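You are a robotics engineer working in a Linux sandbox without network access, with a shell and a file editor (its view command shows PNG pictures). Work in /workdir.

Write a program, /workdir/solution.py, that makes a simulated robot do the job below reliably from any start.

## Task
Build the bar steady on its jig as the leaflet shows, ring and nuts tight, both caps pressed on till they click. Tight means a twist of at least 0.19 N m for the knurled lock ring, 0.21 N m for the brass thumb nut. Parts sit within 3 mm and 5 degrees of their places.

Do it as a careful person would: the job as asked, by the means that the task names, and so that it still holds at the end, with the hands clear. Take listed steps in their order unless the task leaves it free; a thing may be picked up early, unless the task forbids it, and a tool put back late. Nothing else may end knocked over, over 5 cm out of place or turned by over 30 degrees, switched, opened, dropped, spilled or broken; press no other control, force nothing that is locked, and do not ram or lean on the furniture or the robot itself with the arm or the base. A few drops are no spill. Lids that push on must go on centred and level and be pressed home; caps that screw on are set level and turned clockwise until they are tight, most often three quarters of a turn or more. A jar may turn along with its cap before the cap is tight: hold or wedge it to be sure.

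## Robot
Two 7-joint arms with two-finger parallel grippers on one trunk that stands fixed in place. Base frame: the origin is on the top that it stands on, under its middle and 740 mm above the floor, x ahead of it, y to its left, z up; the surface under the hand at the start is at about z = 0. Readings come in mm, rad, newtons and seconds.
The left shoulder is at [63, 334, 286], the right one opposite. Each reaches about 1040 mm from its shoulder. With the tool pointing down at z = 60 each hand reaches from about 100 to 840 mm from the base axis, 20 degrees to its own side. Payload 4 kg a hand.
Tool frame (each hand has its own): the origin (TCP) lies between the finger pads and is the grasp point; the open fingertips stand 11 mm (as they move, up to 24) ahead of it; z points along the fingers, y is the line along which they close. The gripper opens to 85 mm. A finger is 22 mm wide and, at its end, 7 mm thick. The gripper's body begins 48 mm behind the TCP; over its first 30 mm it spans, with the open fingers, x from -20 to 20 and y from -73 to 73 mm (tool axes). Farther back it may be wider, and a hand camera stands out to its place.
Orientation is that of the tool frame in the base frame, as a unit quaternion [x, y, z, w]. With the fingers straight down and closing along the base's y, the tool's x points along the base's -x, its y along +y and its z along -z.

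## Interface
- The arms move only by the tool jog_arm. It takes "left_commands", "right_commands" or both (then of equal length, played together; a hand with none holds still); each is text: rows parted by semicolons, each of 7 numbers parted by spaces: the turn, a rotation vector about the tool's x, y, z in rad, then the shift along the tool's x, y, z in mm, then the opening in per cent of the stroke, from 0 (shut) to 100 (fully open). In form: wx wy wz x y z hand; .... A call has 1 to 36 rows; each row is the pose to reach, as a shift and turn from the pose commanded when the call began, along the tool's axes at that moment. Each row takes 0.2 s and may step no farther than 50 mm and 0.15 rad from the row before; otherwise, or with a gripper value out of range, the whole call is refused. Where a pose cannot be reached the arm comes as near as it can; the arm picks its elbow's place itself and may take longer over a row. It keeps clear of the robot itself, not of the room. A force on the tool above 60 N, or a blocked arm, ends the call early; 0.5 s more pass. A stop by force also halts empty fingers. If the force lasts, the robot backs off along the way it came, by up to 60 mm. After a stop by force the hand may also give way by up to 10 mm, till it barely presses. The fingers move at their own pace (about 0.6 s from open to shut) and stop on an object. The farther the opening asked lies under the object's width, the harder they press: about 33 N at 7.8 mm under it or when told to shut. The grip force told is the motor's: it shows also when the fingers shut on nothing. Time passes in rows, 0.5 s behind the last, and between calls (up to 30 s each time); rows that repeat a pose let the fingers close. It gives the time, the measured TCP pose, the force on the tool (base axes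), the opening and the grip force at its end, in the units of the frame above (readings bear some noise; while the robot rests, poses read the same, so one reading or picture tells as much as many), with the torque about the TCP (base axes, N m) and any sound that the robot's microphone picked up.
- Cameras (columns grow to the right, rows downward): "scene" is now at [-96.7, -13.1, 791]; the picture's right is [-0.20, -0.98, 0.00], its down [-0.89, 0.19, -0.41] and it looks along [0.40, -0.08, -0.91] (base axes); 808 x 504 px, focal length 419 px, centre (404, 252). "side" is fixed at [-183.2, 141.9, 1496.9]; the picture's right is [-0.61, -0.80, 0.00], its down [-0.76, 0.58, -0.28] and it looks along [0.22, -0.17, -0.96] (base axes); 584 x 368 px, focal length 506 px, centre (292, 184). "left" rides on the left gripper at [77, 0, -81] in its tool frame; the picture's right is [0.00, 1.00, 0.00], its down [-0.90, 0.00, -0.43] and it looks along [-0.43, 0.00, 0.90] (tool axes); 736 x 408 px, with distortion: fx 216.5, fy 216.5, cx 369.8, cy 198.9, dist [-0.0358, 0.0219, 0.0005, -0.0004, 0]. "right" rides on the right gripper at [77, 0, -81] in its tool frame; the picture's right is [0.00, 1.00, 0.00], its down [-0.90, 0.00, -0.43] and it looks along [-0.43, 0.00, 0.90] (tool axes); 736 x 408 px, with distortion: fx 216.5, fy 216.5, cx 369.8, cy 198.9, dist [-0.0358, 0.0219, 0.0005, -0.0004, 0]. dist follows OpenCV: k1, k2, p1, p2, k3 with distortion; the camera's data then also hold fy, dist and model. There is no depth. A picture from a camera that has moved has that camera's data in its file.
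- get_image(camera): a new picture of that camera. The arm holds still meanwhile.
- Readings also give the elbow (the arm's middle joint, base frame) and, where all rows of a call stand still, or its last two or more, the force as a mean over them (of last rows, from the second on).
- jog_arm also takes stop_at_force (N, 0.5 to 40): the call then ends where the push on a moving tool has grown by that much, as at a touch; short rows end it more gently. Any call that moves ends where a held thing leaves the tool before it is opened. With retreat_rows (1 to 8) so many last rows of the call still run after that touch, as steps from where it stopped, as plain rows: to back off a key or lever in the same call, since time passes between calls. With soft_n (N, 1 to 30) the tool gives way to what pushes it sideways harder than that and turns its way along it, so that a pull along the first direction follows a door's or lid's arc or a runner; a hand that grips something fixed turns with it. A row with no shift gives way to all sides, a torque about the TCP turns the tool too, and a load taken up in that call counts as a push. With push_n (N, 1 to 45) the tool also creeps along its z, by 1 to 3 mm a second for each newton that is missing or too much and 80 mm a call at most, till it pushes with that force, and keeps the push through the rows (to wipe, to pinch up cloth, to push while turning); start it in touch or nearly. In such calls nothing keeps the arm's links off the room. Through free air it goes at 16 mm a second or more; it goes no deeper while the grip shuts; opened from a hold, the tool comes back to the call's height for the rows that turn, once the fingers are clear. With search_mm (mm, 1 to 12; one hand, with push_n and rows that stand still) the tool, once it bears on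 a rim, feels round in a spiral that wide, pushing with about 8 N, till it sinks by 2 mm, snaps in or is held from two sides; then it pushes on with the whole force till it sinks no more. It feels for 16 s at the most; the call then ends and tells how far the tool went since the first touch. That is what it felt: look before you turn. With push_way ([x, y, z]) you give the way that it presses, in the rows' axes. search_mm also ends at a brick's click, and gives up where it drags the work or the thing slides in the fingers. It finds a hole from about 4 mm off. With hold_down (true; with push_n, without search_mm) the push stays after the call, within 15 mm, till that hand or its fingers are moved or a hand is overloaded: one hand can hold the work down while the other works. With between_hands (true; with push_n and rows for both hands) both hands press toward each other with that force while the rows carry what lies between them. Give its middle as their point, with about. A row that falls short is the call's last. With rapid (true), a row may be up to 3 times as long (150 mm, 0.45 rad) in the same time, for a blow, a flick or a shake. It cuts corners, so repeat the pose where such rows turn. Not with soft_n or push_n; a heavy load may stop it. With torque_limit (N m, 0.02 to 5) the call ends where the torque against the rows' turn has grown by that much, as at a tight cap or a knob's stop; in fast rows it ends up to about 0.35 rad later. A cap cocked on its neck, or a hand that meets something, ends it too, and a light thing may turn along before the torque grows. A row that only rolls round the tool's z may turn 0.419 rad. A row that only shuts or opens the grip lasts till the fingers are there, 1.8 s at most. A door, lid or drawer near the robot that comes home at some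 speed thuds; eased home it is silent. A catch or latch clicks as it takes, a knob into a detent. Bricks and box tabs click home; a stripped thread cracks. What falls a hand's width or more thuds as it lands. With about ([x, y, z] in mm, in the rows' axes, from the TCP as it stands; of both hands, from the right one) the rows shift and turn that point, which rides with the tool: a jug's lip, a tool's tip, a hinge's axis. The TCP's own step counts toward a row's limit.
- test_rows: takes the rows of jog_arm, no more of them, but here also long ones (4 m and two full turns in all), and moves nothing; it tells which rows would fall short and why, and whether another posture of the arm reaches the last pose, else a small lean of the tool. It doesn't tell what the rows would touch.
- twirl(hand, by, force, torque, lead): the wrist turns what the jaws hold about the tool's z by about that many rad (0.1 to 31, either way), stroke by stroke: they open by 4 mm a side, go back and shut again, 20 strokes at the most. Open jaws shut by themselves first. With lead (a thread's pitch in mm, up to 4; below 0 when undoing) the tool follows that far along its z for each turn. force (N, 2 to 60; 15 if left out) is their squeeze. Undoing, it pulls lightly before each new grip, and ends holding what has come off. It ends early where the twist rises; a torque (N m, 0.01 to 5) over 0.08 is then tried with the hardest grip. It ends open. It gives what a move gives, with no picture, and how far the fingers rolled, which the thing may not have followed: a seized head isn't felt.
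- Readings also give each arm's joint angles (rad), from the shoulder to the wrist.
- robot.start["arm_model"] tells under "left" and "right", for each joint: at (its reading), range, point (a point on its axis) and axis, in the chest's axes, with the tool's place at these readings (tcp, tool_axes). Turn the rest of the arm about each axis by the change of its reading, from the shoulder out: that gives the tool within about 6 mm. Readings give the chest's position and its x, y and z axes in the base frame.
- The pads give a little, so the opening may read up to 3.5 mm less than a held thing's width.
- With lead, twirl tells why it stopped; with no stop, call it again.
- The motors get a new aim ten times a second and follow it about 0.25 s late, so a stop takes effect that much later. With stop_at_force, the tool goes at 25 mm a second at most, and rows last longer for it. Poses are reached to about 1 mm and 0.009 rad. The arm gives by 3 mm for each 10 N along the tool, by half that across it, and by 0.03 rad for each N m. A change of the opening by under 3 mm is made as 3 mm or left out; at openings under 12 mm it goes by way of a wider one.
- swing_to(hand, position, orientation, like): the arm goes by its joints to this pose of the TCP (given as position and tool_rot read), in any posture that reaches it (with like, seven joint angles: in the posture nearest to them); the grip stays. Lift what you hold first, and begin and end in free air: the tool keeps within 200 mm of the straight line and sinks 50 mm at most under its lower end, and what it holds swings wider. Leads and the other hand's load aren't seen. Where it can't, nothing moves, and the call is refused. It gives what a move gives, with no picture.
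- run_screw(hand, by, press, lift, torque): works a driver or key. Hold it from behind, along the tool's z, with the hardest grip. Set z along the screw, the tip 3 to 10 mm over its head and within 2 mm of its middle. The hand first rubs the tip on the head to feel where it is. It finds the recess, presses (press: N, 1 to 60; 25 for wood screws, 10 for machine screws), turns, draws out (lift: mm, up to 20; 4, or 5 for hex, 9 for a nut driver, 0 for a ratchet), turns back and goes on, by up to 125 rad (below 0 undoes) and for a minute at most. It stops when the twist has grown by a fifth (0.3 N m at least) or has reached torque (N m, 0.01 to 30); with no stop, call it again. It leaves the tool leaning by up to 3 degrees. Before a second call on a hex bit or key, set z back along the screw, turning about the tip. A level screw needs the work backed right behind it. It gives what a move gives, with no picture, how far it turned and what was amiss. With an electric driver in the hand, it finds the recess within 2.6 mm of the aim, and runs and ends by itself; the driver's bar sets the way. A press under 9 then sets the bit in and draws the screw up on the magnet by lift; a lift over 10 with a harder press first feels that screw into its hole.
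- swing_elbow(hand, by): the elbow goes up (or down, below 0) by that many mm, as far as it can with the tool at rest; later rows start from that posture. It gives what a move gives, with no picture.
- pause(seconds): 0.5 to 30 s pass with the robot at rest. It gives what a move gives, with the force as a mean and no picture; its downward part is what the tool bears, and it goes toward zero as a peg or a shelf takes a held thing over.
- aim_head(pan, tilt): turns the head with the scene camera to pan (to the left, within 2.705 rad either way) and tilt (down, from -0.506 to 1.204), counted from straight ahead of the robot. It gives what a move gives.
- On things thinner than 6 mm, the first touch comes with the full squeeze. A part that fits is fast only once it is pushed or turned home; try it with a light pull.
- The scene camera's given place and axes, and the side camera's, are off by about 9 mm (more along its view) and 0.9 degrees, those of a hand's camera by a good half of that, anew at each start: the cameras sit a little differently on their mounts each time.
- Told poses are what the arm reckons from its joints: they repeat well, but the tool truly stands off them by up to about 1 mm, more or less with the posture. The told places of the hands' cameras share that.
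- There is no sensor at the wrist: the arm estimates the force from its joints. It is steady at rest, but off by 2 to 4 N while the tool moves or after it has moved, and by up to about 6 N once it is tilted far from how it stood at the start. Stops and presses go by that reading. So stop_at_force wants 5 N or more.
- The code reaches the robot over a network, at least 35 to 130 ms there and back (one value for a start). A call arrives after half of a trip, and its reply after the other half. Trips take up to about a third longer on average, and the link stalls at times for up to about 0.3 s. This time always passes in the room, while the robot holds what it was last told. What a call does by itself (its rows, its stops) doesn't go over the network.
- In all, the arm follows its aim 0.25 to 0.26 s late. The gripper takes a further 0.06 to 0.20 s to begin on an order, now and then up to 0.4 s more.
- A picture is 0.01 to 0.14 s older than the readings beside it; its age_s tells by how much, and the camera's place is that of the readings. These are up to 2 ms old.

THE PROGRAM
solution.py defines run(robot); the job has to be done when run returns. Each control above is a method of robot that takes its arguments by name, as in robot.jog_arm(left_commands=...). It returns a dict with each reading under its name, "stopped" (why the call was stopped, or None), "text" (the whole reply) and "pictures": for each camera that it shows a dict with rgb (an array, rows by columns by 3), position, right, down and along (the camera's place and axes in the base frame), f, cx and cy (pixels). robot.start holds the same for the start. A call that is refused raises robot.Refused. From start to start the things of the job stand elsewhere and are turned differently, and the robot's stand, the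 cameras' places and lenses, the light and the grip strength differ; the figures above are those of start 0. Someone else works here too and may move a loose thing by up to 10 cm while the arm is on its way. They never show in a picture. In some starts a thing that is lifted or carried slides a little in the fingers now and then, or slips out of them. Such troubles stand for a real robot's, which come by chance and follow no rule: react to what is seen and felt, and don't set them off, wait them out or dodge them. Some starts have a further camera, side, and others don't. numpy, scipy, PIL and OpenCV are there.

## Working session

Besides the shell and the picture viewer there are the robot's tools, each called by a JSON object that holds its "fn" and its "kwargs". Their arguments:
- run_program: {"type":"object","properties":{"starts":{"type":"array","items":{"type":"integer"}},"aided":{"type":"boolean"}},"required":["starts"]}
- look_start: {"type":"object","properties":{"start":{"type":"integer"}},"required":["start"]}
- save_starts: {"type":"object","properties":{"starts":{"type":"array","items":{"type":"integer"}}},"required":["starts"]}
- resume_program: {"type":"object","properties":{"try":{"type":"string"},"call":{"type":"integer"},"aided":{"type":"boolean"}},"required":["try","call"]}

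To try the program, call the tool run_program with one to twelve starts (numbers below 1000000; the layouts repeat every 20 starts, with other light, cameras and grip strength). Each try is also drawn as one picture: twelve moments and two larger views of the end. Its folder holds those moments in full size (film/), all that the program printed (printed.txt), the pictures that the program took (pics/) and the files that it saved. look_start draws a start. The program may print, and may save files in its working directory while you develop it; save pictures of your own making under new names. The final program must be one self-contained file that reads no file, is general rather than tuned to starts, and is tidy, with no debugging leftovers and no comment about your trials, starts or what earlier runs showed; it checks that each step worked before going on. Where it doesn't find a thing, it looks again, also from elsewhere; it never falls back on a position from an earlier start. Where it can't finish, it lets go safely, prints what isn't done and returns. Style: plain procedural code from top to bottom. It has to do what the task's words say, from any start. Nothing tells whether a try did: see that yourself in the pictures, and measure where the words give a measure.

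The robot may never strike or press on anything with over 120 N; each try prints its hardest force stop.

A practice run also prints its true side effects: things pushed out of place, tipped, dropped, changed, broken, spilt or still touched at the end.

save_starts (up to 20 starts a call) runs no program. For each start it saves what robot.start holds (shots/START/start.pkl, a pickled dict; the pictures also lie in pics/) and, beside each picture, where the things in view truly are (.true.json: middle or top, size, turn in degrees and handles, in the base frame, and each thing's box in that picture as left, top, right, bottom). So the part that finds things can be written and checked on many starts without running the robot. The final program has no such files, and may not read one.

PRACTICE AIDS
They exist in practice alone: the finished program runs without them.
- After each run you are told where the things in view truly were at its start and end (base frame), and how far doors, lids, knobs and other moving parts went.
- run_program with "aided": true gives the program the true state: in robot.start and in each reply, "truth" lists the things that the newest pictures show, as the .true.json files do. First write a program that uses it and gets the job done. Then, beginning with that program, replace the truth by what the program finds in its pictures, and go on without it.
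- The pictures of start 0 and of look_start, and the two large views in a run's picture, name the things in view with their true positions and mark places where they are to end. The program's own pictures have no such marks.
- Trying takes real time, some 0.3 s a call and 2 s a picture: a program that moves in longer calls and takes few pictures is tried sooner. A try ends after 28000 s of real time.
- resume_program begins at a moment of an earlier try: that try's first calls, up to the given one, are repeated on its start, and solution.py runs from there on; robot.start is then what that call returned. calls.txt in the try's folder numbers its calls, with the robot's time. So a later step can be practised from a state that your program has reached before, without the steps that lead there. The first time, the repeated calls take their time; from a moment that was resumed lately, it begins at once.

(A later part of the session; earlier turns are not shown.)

```bash
cd /workdir; cat $(ls -d runs/* | tail -1)/printed.txt | grep -v "162.0, -251\|466.0, -473" | cut -c1-200
```

```text
[ 308.12 -289.94   25.67] l [307.7, -289.9, 26.0] F [1.3, -0.3, 0.2] M [-0.04, 0.22, -0.07] w 27.6 32.5 t 341.9 {}
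[ 308. -290.  130.] l [308.0, -289.9, 130.0] F [1.1, 0.9, -1.5] M [-0.17, 0.03, 0.04] w 27.6 32.7 t 344.1 {}
[ 381.7  -104.6    66.76] l [381.2, -105.0, 66.6] F [0.5, 0.7, -1.4] M [-0.11, -0.04, 0.02] w 27.6 33.0 t 348.8 {}
[ 381.7  -104.6    53.76] l [381.7, -104.8, 61.0] F [1.0, 1.4, -1.4] M [-0.29, 0.12, 0.1] w 27.6 32.8 t 350.4 {'stopped in row 5 (left hand)': "the force on the tool changed by as much as was asked; t
roll 4.90 l [382.7, -104.4, 61.3] F [1.7, 2.8, -1.9] M [-0.27, -0.26, 0.09] w 27.6 11.8 t 356.3 {}
       [0.38, 1.169, -1.199, 1.452, 1.108, 1.281, 1.813] [0.178, 0.984, 0.001, 0.0] 1798147644
roll -4.90 l [381.6, -105.3, 61.4] F [2.0, 1.2, -0.2] M [-0.21, 0.23, 0.02] w 36.9 0.1 t 361.7 {}
       [1.492, 1.056, 1.107, 1.506, -0.983, 1.204, -1.62] [0.766, 0.643, 0.0, 0.0] 1798147649
roll 4.90 l [382.2, -104.3, 60.5] F [1.8, 1.1, 0.3] M [-0.13, 0.06, 0.07] w 27.6 8.6 t 368.1 {}
       [0.457, 1.031, -0.934, 1.457, 0.88, 1.107, 1.946] [0.182, 0.983, 0.0, -0.001] 1798147666
roll -4.90 l [381.7, -105.0, 60.2] F [-0.5, -0.4, 0.4] M [-0.02, -0.17, -0.13] w 36.9 0.1 t 373.5 {}
       [1.518, 1.098, 1.182, 1.508, -1.044, 1.253, -1.59] [0.766, 0.643, 0.002, 0.0] 1798147671
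roll 4.90 l [380.9, -104.1, 58.4] F [0.2, 0.8, -1.0] M [-0.02, -0.09, 0.11] w 27.6 12.4 t 377.5 {'stopped in row 4 (left hand)': 'the torque grew by the amount asked; the commanded pose is now the mea
       [1.274, 0.873, 0.6, 1.494, -0.55, 0.953, -1.026] [0.967, 0.253, 0.003, -0.004] 1798147678
   truth brass thumb nut [382.0, -105.0, 42.0] 34.0 0 [34.0, 50.0]
roll -1.00 l [380.5, -105.6, 59.2] F [-1.2, -0.2, -0.5] M [-0.04, -0.24, -0.01] w 37.2 0.1 t 379.8 {}
       [1.543, 1.148, 1.262, 1.508, -1.107, 1.314, -1.686] [0.724, 0.69, 0.003, -0.001] 1798147682
[ 380.54 -104.22   58.7 ] l [381.2, -104.4, 58.6] F [1.1, 1.3, -0.9] M [-0.26, -0.28, 0.14] w 27.6 32.5 t 381.0 {}
roll 0.04 l [381.0, -104.4, 58.6] F [2.9, -0.1, -2.0] M [-0.17, -0.13, 0.03] w 27.6 33.1 t 381.8 {}
       [1.536, 1.141, 1.25, 1.508, -1.1, 1.309, -1.641] [0.74, 0.673, 0.002, -0.002] 1798147687
roll 0.04 l [380.7, -104.4, 58.6] F [1.3, 0.7, -0.7] M [-0.09, -0.03, -0.09] w 27.6 33.2 t 382.6 {}
       [1.536, 1.14, 1.244, 1.504, -1.091, 1.306, -1.611] [0.751, 0.66, 0.004, -0.003] 1798147688
roll 0.04 l [380.7, -104.4, 58.6] F [-0.4, 1.4, 1.2] M [-0.31, -0.2, -0.06] w 27.6 32.9 t 383.4 {}
       [1.534, 1.134, 1.237, 1.504, -1.084, 1.3, -1.574] [0.764, 0.645, 0.004, -0.003] 1798147690
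roll 0.04 l [380.5, -104.6, 58.8] F [-0.3, -0.4, 1.6] M [0.04, -0.1, 0.04] w 27.6 32.7 t 384.1 {}
       [1.532, 1.131, 1.229, 1.504, -1.079, 1.293, -1.536] [0.778, 0.629, 0.004, -0.004] 1798147692
roll 0.04 l [380.5, -104.6, 58.8] F [-1.4, 0.9, -0.4] M [-0.18, -0.08, 0.0] w 27.6 32.8 t 384.9 {}
       [1.531, 1.126, 1.222, 1.504, -1.073, 1.288, -1.501] [0.79, 0.614, 0.004, -0.004] 1798147695
roll 0.04 l [380.4, -104.6, 58.8] F [-0.6, 1.9, -0.1] M [-0.25, -0.16, 0.03] w 27.6 32.7 t 385.7 {}
       [1.529, 1.122, 1.215, 1.504, -1.068, 1.283, -1.463] [0.802, 0.597, 0.004, -0.004] 1798147696
roll 0.04 l [380.4, -104.6, 58.7] F [0.0, 0.8, 0.2] M [-0.16, -0.09, -0.02] w 27.6 32.6 t 386.5 {}
       [1.527, 1.117, 1.208, 1.504, -1.063, 1.276, -1.426] [0.813, 0.582, 0.003, -0.003] 1798147699
roll 0.04 l [380.3, -104.6, 58.7] F [-1.8, 1.3, 0.5] M [-0.27, -0.25, -0.08] w 27.6 33.1 t 387.2 {}
       [1.524, 1.114, 1.199, 1.506, -1.056, 1.271, -1.389] [0.825, 0.566, 0.003, -0.003] 1798147701
roll 0.04 l [380.3, -104.6, 58.7] F [-0.4, 1.5, -0.6] M [-0.35, 0.02, 0.01] w 27.6 33.0 t 388.0 {}
       [1.522, 1.108, 1.192, 1.506, -1.051, 1.265, -1.353] [0.836, 0.549, 0.003, -0.003] 1798147703
roll 0.04 l [380.2, -104.5, 58.7] F [-0.9, 1.0, -0.5] M [-0.09, -0.19, 0.04] w 27.6 32.5 t 388.8 {}
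       [1.524, 1.112, 1.199, 1.506, -1.056, 1.269, -1.302] [0.849, 0.529, 0.003, -0.003] 1798147705
roll 0.04 l [380.2, -104.5, 58.7] F [1.9, 0.7, -0.9] M [-0.19, 0.19, 0.05] w 27.6 32.9 t 389.6 {}
       [1.522, 1.108, 1.19, 1.508, -1.051, 1.264, -1.271] [0.858, 0.514, 0.002, -0.003] 1798147707
roll 0.04 l [380.1, -104.5, 58.7] F [1.0, 2.1, -0.2] M [-0.26, 0.06, -0.05] w 27.6 32.6 t 390.4 {}
       [1.52, 1.103, 1.183, 1.508, -1.044, 1.258, -1.234] [0.868, 0.497, 0.002, -0.003] 1798147709
   truth blue steady housing [325.0, -105.0, 37.0] -90.0 0 [12.0, 62.0]
   truth brass thumb nut [382.0, -105.0, 42.0] 7.0 0 [34.0, 50.0]
[ 380.94 -104.33   58.64] l [380.1, -104.4, 58.7] F [1.5, 2.0, -0.1] M [-0.22, 0.06, -0.06] w 37.7 0.0 t 392.0 {}
   truth blue steady housing [325.0, -105.0, 37.0] -90.0 0 [12.0, 62.0]
   truth brass thumb nut [382.0, -105.0, 42.0] 7.0 0 [34.0, 50.0]
```

```bash
cd /workdir && ls -la . dev runs && cat dev/base.py
```

```text
.:
total 44
drwxr-xr-x  8 agent agent 4096 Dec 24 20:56 .
drwxr-xr-x 22 root  root  4096 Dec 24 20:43 ..
drwxr-xr-x  2 agent agent 4096 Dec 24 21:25 dev
drwxr-xr-x  2 agent agent 4096 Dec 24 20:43 pics
drwxr-xr-x 10 agent agent 4096 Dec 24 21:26 runs
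drwxr-xr-x 22 agent agent 4096 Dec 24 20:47 shots
-rw-r--r--  1 agent agent 5777 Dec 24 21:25 solution.py
drwxr-xr-x  3 agent agent 4096 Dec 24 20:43 start0
drwxr-xr-x  2 agent agent 4096 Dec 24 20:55 tmp

dev:
total 64
drwxr-xr-x 2 agent agent 4096 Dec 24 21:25 .
drwxr-xr-x 8 agent agent 4096 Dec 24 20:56 ..
-rw-r--r-- 1 agent agent 4359 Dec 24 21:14 base.py
-rw-r--r-- 1 agent agent 2295 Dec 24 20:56 c3.py
-rw-r--r-- 1 agent agent 5016 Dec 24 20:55 cal1.py
-rw-r--r-- 1 agent agent 1717 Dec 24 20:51 e2.py
-rw-r--r-- 1 agent agent 1217 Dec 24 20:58 e3.py
-rw-r--r-- 1 agent agent 1158 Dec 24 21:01 e4.py
-rw-r--r-- 1 agent agent 1687 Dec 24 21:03 e5.py
-rw-r--r-- 1 agent agent 1275 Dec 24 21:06 e6.py
-rw-r--r-- 1 agent agent 1020 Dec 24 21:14 e7.py
-rw-r--r-- 1 agent agent 1418 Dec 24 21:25 e8.py
-rw-r--r-- 1 agent agent  943 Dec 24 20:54 mont.py
-rw-r--r-- 1 agent agent 2783 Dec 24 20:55 vis.py

runs:
total 40
drwxr-xr-x 10 agent agent 4096 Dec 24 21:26 .
drwxr-xr-x  8 agent agent 4096 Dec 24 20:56 ..
drwxr-xr-x  4 agent agent 4096 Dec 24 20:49 002_start0
drwxr-xr-x  4 agent agent 4096 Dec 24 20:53 003_start0
drwxr-xr-x  4 agent agent 4096 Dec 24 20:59 004_start0
drwxr-xr-x  4 agent agent 4096 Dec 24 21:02 005_start0
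drwxr-xr-x  4 agent agent 4096 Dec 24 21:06 006_start0
drwxr-xr-x  4 agent agent 4096 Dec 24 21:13 007_start0
drwxr-xr-x  4 agent agent 4096 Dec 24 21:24 008_start0
drwxr-xr-x  4 agent agent 4096 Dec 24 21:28 009_start0
import numpy as np, pickle, time
from scipy.spatial.transform import Rotation as Rot
np.set_printoptions(precision=2, suppress=True, linewidth=200)
S = {}
def init(robot):
    S['robot'] = robot
    for h in ('left','right'):
        S[h] = [np.array(robot.start[h+'_position'], float), Rot.from_quat(robot.start[h+'_tool_rot']).as_matrix(), min(100, robot.start[h+'_width']/0.85)]
        if robot.start[h+'_finger_force']>5: S[h][2]=0
def down(yaw=0, pitch=0):
    return Rot.from_euler('z', yaw, degrees=True).as_matrix() @ Rot.from_euler('y', -pitch, degrees=True).as_matrix() @ np.diag([-1.,1,-1])
def rows_to(h, p, R, grip, step=40, hold=0):
    p0, R0, g = S[h]
    d = R0.T @ (np.array(p, float)-p0); w = Rot.from_matrix(R0.T@R).as_rotvec()
    n = max(1, int(np.ceil(max(np.linalg.norm(d)/step, np.linalg.norm(w)/0.14))))
    return ';'.join(' '.join('%.4f'%v for v in [*(w*min(k,n)/n), *(d*min(k,n)/n), grip]) for k in range(1, n+1+hold))
def rep(h, r, tag=''):
    print(tag, h, 'at', r[h+'_position'], r[h+'_tool_rot'], 'F', r[h+'_ft_force'], 'M', r[h+'_moment'], 'w', r[h+'_width'], r[h+'_finger_force'], r['stopped'], 't', r['time'],
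          {k:v for k,v in r.items() if not k.startswith(('left_','right_','chest','head','left j','right j')) and k not in ('time','stopped','text','truth','pictures')})
def move(h, p=None, R=None, grip=None, step=40, hold=0, quiet=False, **kw):
    p = S[h][0] if p is None else np.array(p, float)
    R = S[h][1] if R is None else R
    grip = S[h][2] if grip is None else grip
    r = S['robot'].jog_arm(**{h+'_commands': rows_to(h,p,R,grip,step,hold)}, **kw)
    S[h] = [p, R, grip]
    if r['stopped'] or any('out of reach' in k for k in r) or 'push_n' in kw or 'soft_n' in kw: sync(h, r)
    else:
        Rm=Rot.from_quat(r[h+'_tool_rot']).as_matrix()
        S[h][0]=p+0.6*(np.array(r[h+'_position'])-p); S[h][1]=Rot.from_rotvec(0.6*Rot.from_matrix(Rm@R.T).as_rotvec()).as_matrix()@R
    if not quiet: rep(h, r, str(p))
    return r
def sync(h, r):
    S[h][0] = np.array(r[h+'_position'], float); S[h][1] = Rot.from_quat(r[h+'_tool_rot']).as_matrix()
def shot(h, name):
    r = S['robot'].get_image(camera=h)
    pickle.dump(r, open(name+'.pkl','wb'))
    return r
def look(h, target, yaw, pitch, dist, name):
    R = down(yaw, pitch)
    al = R @ np.array([-0.43,0,0.903])
    # put the target 12 degrees above the picture's middle
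    al = R @ Rot.from_euler('y', 12, degrees=True).as_matrix() @ np.array([-0.43,0,0.903])
    p = np.array(target) - al*dist - R@np.array([77,0,-81.])
    r = move(h, p, R, hold=1)
    shot(h, name)
    return r
def tip(w): return 24.4-57.15+np.sqrt(57.15**2-(w/2-5.5)**2)
def truth(r,*names):
    for t in r.get('truth',[]):
        if any(n in t['name'] for n in names): print('   truth',t['name'],t['centre'],t['yaw'],t['tilt'],t['foot_top_z'])
def rep(h, r, tag=''):
    print(tag, h[0], r[h+'_position'], 'F', r[h+'_ft_force'], 'M', r[h+'_moment'], 'w', r[h+'_width'], r[h+'_finger_force'], 't', r['time'],
          {k[:60]:(v[:200] if isinstance(v,str) else v) for k,v in r.items() if not k.startswith(('left_','right_','chest','head','left j','right j')) and k not in ('time','stopped','text','truth','pictures')})
def grab(h,x,y,zt,w,yaw,pitch=0,safe=200):
    R=down(yaw,pitch); p=np.array([x,y,zt])-R[:,2]*tip(w)
    move(h,[*(p-R[:,2]*60)[:2],safe],R,grip=min(100,(w+20)/.85),quiet=True)
    move(h,p-R[:,2]*60,quiet=True)
    move(h,p,step=15,quiet=True)
    move(h,grip=0,hold=3)
    move(h,p+[0,0,30],step=10,quiet=True)
    move(h,[*p[:2],safe])
    return p[2]
def push(h,n,search=None,rows=5,**kw):
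    if search: kw['search_mm']=search
    return move(h,hold=rows-1,push_n=n,**kw)
def release(h,w,safe=200):
    move(h,grip=min(100,(w+10)/.85),hold=2)
    move(h,S[h][0]+[0,0,30],step=10,quiet=True)
    return move(h,[*S[h][0][:2],safe],quiet=True)
J=np.array([310.9,-104.4])

def place(h,xy,z0,z1,zg,R=None,f=6):
    R=S[h][1] if R is None else R
    move(h,[*xy,z0+zg+25],R,quiet=True)
    move(h,[*xy,z0+zg+5],R,hold=1)
    return move(h,[*xy,z1+zg],R,step=3,stop_at_force=f)
def tw(h,**kw):
    r=S['robot'].twirl(hand=h,**kw); rep(h,r,'twirl'); print('    ',r['stopped']); sync(h,r); S[h][2]=r[h+'_width']/.853
    return r
def jig(x,y,a=0):
    a=np.radians(a); return np.array([311.7+x*np.cos(a)-y*np.sin(a),-104.6+x*np.sin(a)+y*np.cos(a)])
```

```bash
cd /workdir && cat dev/vis.py dev/mont.py dev/cal1.py dev/c3.py; for f in dev/e6.py dev/e7.py dev/e8.py; do echo "#### $f"; cat $f; done
```

```text
import numpy as np, cv2, pickle, json
from scipy.spatial.transform import Rotation as Rot
from scipy.optimize import least_squares
from scipy import ndimage
np.set_printoptions(precision=3, suppress=True, linewidth=200)
def loadpic(p):
    if p.endswith('.pkl'):
        r=pickle.load(open(p,'rb')); return list(r['pictures'].values())[0]
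    d=json.load(open(p[:-4]+'.json')); d={k:(np.array(v) if isinstance(v,list) else v) for k,v in d.items()}
    d['rgb']=cv2.imread(p)[:,:,::-1].copy(); return d
def camof(pic, corr=np.zeros(6), intr=None):
    A=np.array([pic['right'],pic['down'],pic['along']]).T
    u,s,vt=np.linalg.svd(A); A=u@vt
    c=dict(R=A@Rot.from_rotvec(corr[:3]).as_matrix(), p=np.array(pic['position'])+A@corr[3:6], f=pic['f'], cx=pic['cx'], cy=pic['cy'], dist=np.array(pic.get('dist',np.zeros(5)),float), rgb=pic['rgb'])
    if intr is not None:
        c['f']+=intr[0]; c['cx']+=intr[1]; c['cy']+=intr[2]; c['dist']=c['dist']+np.array([intr[3],intr[4],0,0,0])
    return c
def project(c,P):
    Q=(np.asarray(P,float)-c['p'])@c['R']
    z=np.maximum(Q[...,2],1e-3); x=Q[...,0]/z; y=Q[...,1]/z
    k1,k2,p1,p2,k3=c['dist']; r2=np.minimum(x*x+y*y,9); g=1+r2*(k1+r2*(k2+r2*k3))
    return np.stack([c['f']*(x*g+2*p1*x*y+p2*(r2+2*x*x))+c['cx'], c['f']*(y*g+p1*(r2+2*y*y)+2*p2*x*y)+c['cy']],-1)
def rectify(c,centre,half,z,res=0.5):
    a=np.arange(-half,half,res)
    X,Y=np.meshgrid(centre[0]-a,centre[1]-a,indexing='ij')
    uv=project(c,np.stack([X,Y,np.full_like(X,z)],-1)).astype(np.float32)
    return cv2.remap(c['rgb'],uv[...,0],uv[...,1],cv2.INTER_CUBIC)
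def sample(img,uv):
    uv=uv.astype(np.float32)
    return cv2.remap(img,uv[...,0],uv[...,1],cv2.INTER_CUBIC,borderMode=cv2.BORDER_REPLICATE)
def find_edges(img,uv,nrm,reach,pol=0):
    s=np.arange(-reach-0.5,reach+0.51,0.25)
    prof=sample(img,uv[:,None,:]+s[None,:,None]*nrm[:,None,:])
    if prof.ndim==2: prof=prof[...,None]
    g=ndimage.gaussian_filter1d(prof,2.0,axis=1,order=1,mode='nearest')*4
    m=np.linalg.norm(g,axis=2)
    pol=np.broadcast_to(pol,len(uv))
    m=np.where((pol[:,None]*g.sum(2)>=0),m,0)
    k=np.clip(np.argmax(m[:,2:-2],1)+2,2,len(s)-3); i=np.arange(len(uv))
    a,b,c=m[i,k-1],m[i,k],m[i,k+1]
    ok=(b>=a)&(b>=c)&(b>0)
    d=s[k]+0.25*0.5*(a-c)/np.minimum(a-2*b+c,-1e-6)
    return d,b*ok
def circ(cx,cy,z,r,ang):
    return np.stack([cx+r*np.cos(ang),cy+r*np.sin(ang),z+0*ang],-1)
def rz(a): return np.array([[np.cos(a),-np.sin(a),0],[np.sin(a),np.cos(a),0],[0,0,1]])
def draw(c,uv,col=(255,0,0),scale=3,im=None):
    if im is None: im=cv2.resize(c['rgb'],None,fx=scale,fy=scale,interpolation=cv2.INTER_CUBIC)
    for u,v in uv:
        if abs(u)<5000 and abs(v)<5000: cv2.circle(im,(int(round((u+.5)*scale-.5)),int(round((v+.5)*scale-.5))),1,col,-1)
    return im
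import sys,pickle,numpy as np
from PIL import Image, ImageDraw
def load(p):
    if p.endswith('.pkl'):
        r=pickle.load(open(p,'rb')); return list(r['pictures'].values())[0]['rgb']
    return np.array(Image.open(p).convert('RGB'))
def mont(items,out,cols=3,scale=1,gamma=1):
    ims=[]
    for it in items:
        p,box=(it if isinstance(it,tuple) else (it,None))
        a=load(p) if isinstance(p,str) else p
        if gamma!=1: a=(255*(a/255.)**gamma).astype(np.uint8)
        im=Image.fromarray(a)
        if box: im=im.crop(box)
        im=im.resize((int(im.width*scale),int(im.height*scale)),Image.BICUBIC)
        if isinstance(p,str): ImageDraw.Draw(im).text((3,3),p.split('/')[-1],fill=(255,255,0))
        ims.append(im)
    w=max(i.width for i in ims);h=max(i.height for i in ims)
    W=Image.new('RGB',(w*cols,h*((len(ims)+cols-1)//cols)))
    for k,im in enumerate(ims): W.paste(im,((k%cols)*w,(k//cols)*h))
    W.save(out)
import sys; sys.path.insert(0,'dev')
from mont import *; from vis import *
d='runs/003_start0/'
names=['jigL%02d'%k for k in range(14)]+['post0','post1']+['jigR%02d'%k for k in (0,1,2,3,5,9,10)]
pics=[loadpic(d+n+'.pkl') for n in names]
hand=[0 if 'R' not in n else 1 for n in names]
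P=dict(jx=310,jy=-105.4,jz=10,ja=0.0, ex0=-117,ex1=96,ey=119, sx0=-107,sx1=86,sy=109,sr=6.5,sh=0.5, px=48.5,py=18.5,pr=3.5,ph=9, bx=25,by=44,br=5,bh=8, qx=70,qy=82,qr=9,qh=14, tx0=-78,tx1=-66,ty=5.5)
for h in (0,1):
    for k in range(6): P[f'c{h}{k}']=0.
for k in range(5): P[f'i{k}']=0.
keys=list(P)
def prims(P):
    cyl=[]
    for x in (P['sx0'],P['sx1']):
        for s in (-1,1): cyl.append((x,s*P['sy'],P['sr'],P['sh']))
    for a in (0,120,240):
        R=rz(np.radians(a))
        for s in (-1,1):
            q=R@[P['px'],s*P['py'],0]; cyl.append((q[0],q[1],P['pr'],P['ph']))
        q=R@[P['qx'],P['qy'],0]; cyl.append((q[0],q[1],P['qr'],P['qh']))
    for s in (-1,1): cyl.append((P['bx'],s*P['by'],P['br'],P['bh']))
    c=[(P['ex0'],-P['ey']),(P['ex1'],-P['ey']),(P['ex1'],P['ey']),(P['ex0'],P['ey'])]
    t=[(P['tx0'],-P['ty']),(P['tx1'],0),(P['tx0'],P['ty'])]
    lines=[(c[i],c[(i+1)%4],30,-1) for i in range(4)]+[(t[i],t[(i+1)%3],4,1) for i in range(3)]
    return cyl,lines
def pts(P,cp,sel=None):
    cyl,lines=prims(P); Rj=rz(P['ja']); o=np.array([P['jx'],P['jy'],P['jz']])
    cl=(cp-o)@Rj
    X=[];T=[];pol=[];ids=[]
    ang=np.linspace(0,2*np.pi,16,endpoint=False)
    news=[]
    for i,(x,y,r,h) in enumerate(cyl):
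        near=((cl[0]-x)*np.cos(ang)+(cl[1]-y)*np.sin(ang)>r) if sel is None else sel[i]
        news.append(near)
        X.append(circ(x,y,np.where(near,0,h),r,ang)); T.append(np.stack([-np.sin(ang),np.cos(ang),0*ang],-1)); pol+=[1]*16; ids+=[i]*16
    for j,(a,b,n,p) in enumerate(lines):
        a=np.array([*a,0]);b=np.array([*b,0]); s=np.linspace(0.25 if n<10 else .05,0.75 if n<10 else .95,n)[:,None]
        X.append(a+s*(b-a)); T.append(np.tile((b-a)/np.linalg.norm(b-a),(n,1))); pol+=[p]*n; ids+=[100+j]*n
    return np.vstack(X)@Rj.T+o,np.vstack(T)@Rj.T,np.array(pol),news,np.array(ids)
def cam(P,i,dv=None):
    h=hand[i]
    c=camof(pics[i],np.array([P[f'c{h}{k}']*(0.01 if k<3 else 1) for k in range(6)]),[P['i0'],P['i1'],P['i2'],P['i3']*.01,P['i4']*.01])
    if dv is not None:
        c['p']=c['p']+dv[3:]; c['R']=Rot.from_rotvec(dv[:3]*0.01).as_matrix()@c['R']
    return c
grey=[p['rgb'][...,1].astype(np.float32) for p in pics]
def fmask(uv): return (uv[:,1]<232)|((np.abs(uv[:,0]-368)<70)&(uv[:,1]<340))
DV=np.zeros((len(pics),6))
def solve(free,reach,perview=False):
    global DV
    obs=[]
    for i in range(len(pics)):
        c=cam(P,i,DV[i]); X,T,pol,sel,ids=pts(P,c['p']); uv=project(c,X); t=project(c,X+T*.1)-uv; t/=np.linalg.norm(t,axis=1)[:,None]
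        n=np.stack([-t[:,1],t[:,0]],1)
        dd,st=find_edges(grey[i],uv,n,reach,pol)
        ok=(st>6)&fmask(uv)&(uv[:,1]>5)&(np.abs(uv[:,0]-368)<260)
        obs.append((sel,ok,n[ok],(uv+dd[:,None]*n)[ok],ids[ok]))
    def resv(Q,i,dv):
        sel,ok,n,tg,_=obs[i]; c=cam(Q,i,dv); X=pts(Q,c['p'],sel)[0][ok]
        return ((project(c,X)-tg)*n).sum(1)
    for it in range(3):
        rows=[];rs=[]
        nf=len(free); N=nf+(6*len(pics) if perview else 0)
        for i in range(len(pics)):
            r=resv(P,i,DV[i]); J=np.zeros((len(r),N))
            for j,k in enumerate(free):
                Q=dict(P);Q[k]+=1e-3; J[:,j]=(resv(Q,i,DV[i])-r)/1e-3
            if perview:
                for j in range(6):
                    dv=DV[i].copy();dv[j]+=1e-3; J[:,nf+6*i+j]=(resv(P,i,dv)-r)/1e-3
            w=1/np.sqrt(1+(r/(0.15*reach+.1))**2); rows.append(J*w[:,None]); rs.append(r*w)
        J=np.vstack(rows);r=np.concatenate(rs); H=J.T@J+1e-4*np.eye(N); g=J.T@r
        if perview:
            lam=np.tile([20,20,20,1,1,1],len(pics))*1.0; H[nf:,nf:]+=np.diag(lam); g[nf:]+=lam*DV.ravel()
        dx=-np.linalg.solve(H,g)
        for j,k in enumerate(free): P[k]+=dx[j]
        if perview: DV+=dx[nf:].reshape(-1,6)
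    R=[resv(P,i,DV[i]) for i in range(len(pics))]
    print('reach',reach,'mad',np.round([np.median(np.abs(r)) for r in R],2))
    return obs,R
ck=[k for k in keys if k[0]=='c']; jk=['jx','jy','jz','ja']; gk=[k for k in keys if k not in ck+jk and k[0]!='i']; ik=[k for k in keys if k[0]=='i']
for reach in (6,4,3): solve(ck+jk,reach)
for reach in (3,2,2): solve(ck+jk+gk,reach)
print({k:round(float(v),2) for k,v in P.items()})
for reach in (2,1.5): solve(ck+jk+gk,reach,True)
print({k:round(float(v),3) for k,v in P.items()})
for reach in (1.5,1.5): obs,R=solve(ck+jk+gk+ik,reach,True)
print({k:round(float(v),3) for k,v in P.items()})
print(DV)
ids=np.concatenate([o[4] for o in obs]); r=np.concatenate(R)
print({int(i):(round(float(np.median(r[ids==i])),2),round(float(np.std(r[ids==i])),2)) for i in np.unique(ids)})
pickle.dump((P,DV,names),open('tmp/cal1.pkl','wb'))
c=cam(P,14,DV[14]); Image.fromarray(draw(c,project(c,pts(P,c['p'])[0]),scale=3)[:900,500:1800]).save('tmp/a.png')
import sys; sys.path.insert(0,'dev')
from mont import *; from vis import *
P,DV,names=pickle.load(open('tmp/cal1.pkl','rb'))
def cam(n,d='runs/003_start0/',h=None):
    if h is None: h=1 if 'R' in n else 0
    c=camof(loadpic(d+n+'.pkl'),np.array([P[f'c{h}{k}']*(0.01 if k<3 else 1) for k in range(6)]),[P['i0'],P['i1'],P['i2'],P['i3']*.01,P['i4']*.01])
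    if n in names:
        dv=DV[names.index(n)]; c['p']=c['p']+dv[3:]; c['R']=Rot.from_rotvec(dv[:3]*0.01).as_matrix()@c['R']
    return c
def side(c,x,y,z0=0,z1=45,half=16,res=0.1):
    v=np.array([x,y])-c['p'][:2]; v/=np.linalg.norm(v); t=np.array([v[1],-v[0]])
    Z,A=np.meshgrid(np.arange(z1,z0,-res),np.arange(-half,half,res),indexing='ij')
    uv=project(c,np.stack([x+A*t[0],y+A*t[1],Z],-1)).astype(np.float32)
    im=cv2.remap(c['rgb'],uv[...,0],uv[...,1],cv2.INTER_CUBIC)
    im=(255*(im/255.)**.6).astype(np.uint8)
    for z in range(int(z0),int(z1),5):
        r=int((z1-z)/res); im[r-1:r,:12]=(255,0,0); im[r-1:r,int(half/res)-2:int(half/res)+2]=(255,0,0); cv2.putText(im,str(z),(14,r),0,.4,(255,0,0))
    for a in range(-15,16,5): im[-10:,int((a+half)/res)]=(255,0,0)
    return im
def fitcirc(cams,x,y,z,r,free='xyzr',reaches=(4,2,1.5),arc=None):
    p=dict(x=x,y=y,z=z,r=r); ang=np.linspace(0,2*np.pi,60,endpoint=False)
    for reach in reaches:
        obs=[]
        for c in cams:
            a=ang
            if arc is not None:
                d=np.cos(ang)*(c['p'][0]-p['x'])+np.sin(ang)*(c['p'][1]-p['y'])
                a=ang[(d>p['r']) if arc=='near' else (d<p['r'])]
            if len(a)==0: continue
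            uv=project(c,circ(p['x'],p['y'],p['z'],p['r'],a)); t=project(c,circ(p['x'],p['y'],p['z'],p['r'],a+.01))-uv; t/=np.linalg.norm(t,axis=1)[:,None]; n=np.stack([-t[:,1],t[:,0]],1)
            dd,st=find_edges(c['rgb'].astype(np.float32),uv,n,reach); ok=st>5
            obs.append((c,a[ok],n[ok],(uv+dd[:,None]*n)[ok]))
        def f(v):
            q=dict(p); q.update(zip(free,v))
            return np.concatenate([((project(c,circ(q['x'],q['y'],q['z'],q['r'],a))-tg)*n).sum(1) for c,a,n,tg in obs])
        s=least_squares(f,[p[k] for k in free],loss='cauchy',f_scale=.2*reach); p.update(zip(free,s.x))
    return {k:round(float(v),2) for k,v in p.items()},round(float(np.median(np.abs(s.fun))),2)
#### dev/e6.py
def run(robot):
    init(robot)
    J=np.array([311.6,-104.5])
    z=grab('left',307.5,93,6,47,150)
    r=place('left',J,82,57,z,down(150))
    r=shot('left','sp_2'); truth(r,'spacer')
    r=release('left',47); r=shot('left','sp_done'); truth(r,'spacer','bearing')
    move('left',[400,300,280],down(60),quiet=True)
    move('left',[330,560,300],down(60),quiet=True)
    move('right',[400,-300,280],down(180),quiet=True)
    move('right',[200,85,250],down(270))
    z=grab('right',29,85,6,47,270)
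    move('right',[200,85,200],down(270))
    move('right',[*J,200],down(180))
    r=place('right',J,82,57,z,down(180))
    r=release('right',47); r=shot('right','b2_done'); truth(r,'spacer','bearing')
    move('right',[400,-300,280],down(90),quiet=True)
    move('right',[350,-560,300],down(90),quiet=True)
    move('left',[400,200,250],down(120),quiet=True)
    move('left',[200,-147,200],down(180),quiet=True)
    z=grab('left',125,-147,3,56,180)
    r=place('left',J,82,60,z,down(180))
    r=shot('left','ring_on'); truth(r,'lock','sleeve')
    for k in range(3):
        r=robot.twirl(hand='left',by=6.3,force=15,torque=0.3,lead=1.5); print(r['text']); sync('left',r); S['left'][2]=r['left_width']/.85
        r=shot('left','ring_t%d'%k); truth(r,'lock','sleeve','housing')
#### dev/e7.py
def run(robot):
    init(robot)
    print(S['left'])
    move('left',S['left'][0]+[0,0,120],quiet=True)
    r=shot('left','ring_top')
    for k,(x,y) in enumerate([(237.6,-360.7),(251.3,-415.9),(265,-471)]):
        move('left',[300,-250,200],down(104),quiet=True)
        move('left',[x,y,200],down(194),quiet=True)
        z=grab('left',x,y,14.5,25,194)-15
        a=120*k; yaw=[90,210,150][k]
        move('left',[*jig(70,40.5,a),200],down(yaw),quiet=True)
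        r=place('left',jig(70,40.5,a),36,20,z,down(yaw))
        r=shot('left','link%d_in'%k); truth(r,'link')
        r=release('left',25); r=shot('left','link%d_done'%k); truth(r,'short link','housing')
    z=grab('left',308,-290,3,28,180)
    move('left',[*jig(70,0,120),200],down(180),quiet=True)
    r=place('left',jig(70,0,120),36,28,z,down(180))
    r=shot('left','nut_on'); truth(r,'nut')
    for k in range(6):
        q=tw('left',by=6.3,force=15,torque=0.3,lead=1.25)
        r=shot('left','nut_t%d'%k); truth(r,'nut')
        if q['stopped']: break
#### dev/e8.py
def roll(h,a,grip,step=0.41,dz=0,**kw):
    n=int(np.ceil(abs(a)/step))
    rows=';'.join('0 0 %.4f 0 0 %.3f %.2f'%(a*k/n,dz*k/n,grip) for k in range(1,n+1))
    r=S['robot'].jog_arm(**{h+'_commands':rows},**kw)
    p,R,_=S[h]; S[h]=[p+R[:,2]*dz,R@Rot.from_rotvec([0,0,a]).as_matrix(),grip]
    if r['stopped'] or any('out of reach' in k for k in r): sync(h,r)
    rep(h,r,'roll %.2f'%a); print('      ',r[h+'_joint angles'],r[h+'_tool_rot'],'%.0f'%time.time())
    return r
def run(robot):
    init(robot)
    move('left',[308,-290,150],down(180),quiet=True)
    z=grab('left',308,-290,2,28,180,safe=130)
    move('left',[*jig(70,0),130],down(260),quiet=True)
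    r=place('left',jig(70,0),36,28,z,down(260))
    z0=S['left'][0][2]
    for k in range(7):
        move('left',grip=(28-3.5)/.853,quiet=True)
        r=roll('left',4.9,(28-3.5)/.853,torque_limit=0.15)
        if r['stopped']: break
        move('left',grip=37/.853,quiet=True)
        roll('left',-4.9,37/.853)
        move('left',[*jig(70,0),z0-(k+1)*4.9/6.283*1.25],quiet=True)
    r=shot('left','nut_t'); truth(r,'nut')
    move('left',grip=37/.853,quiet=True)
    roll('left',-1,37/.853)
    move('left',grip=0,hold=1)
    for k in range(12):
        r=roll('left',0.04,0)
        if abs(r['left_moment'][2])>0.45: break
    r=shot('left','nut_t'); truth(r,'nut','housing')
    release('left',28)
    r=shot('left','nut_t'); truth(r,'nut','housing')
```

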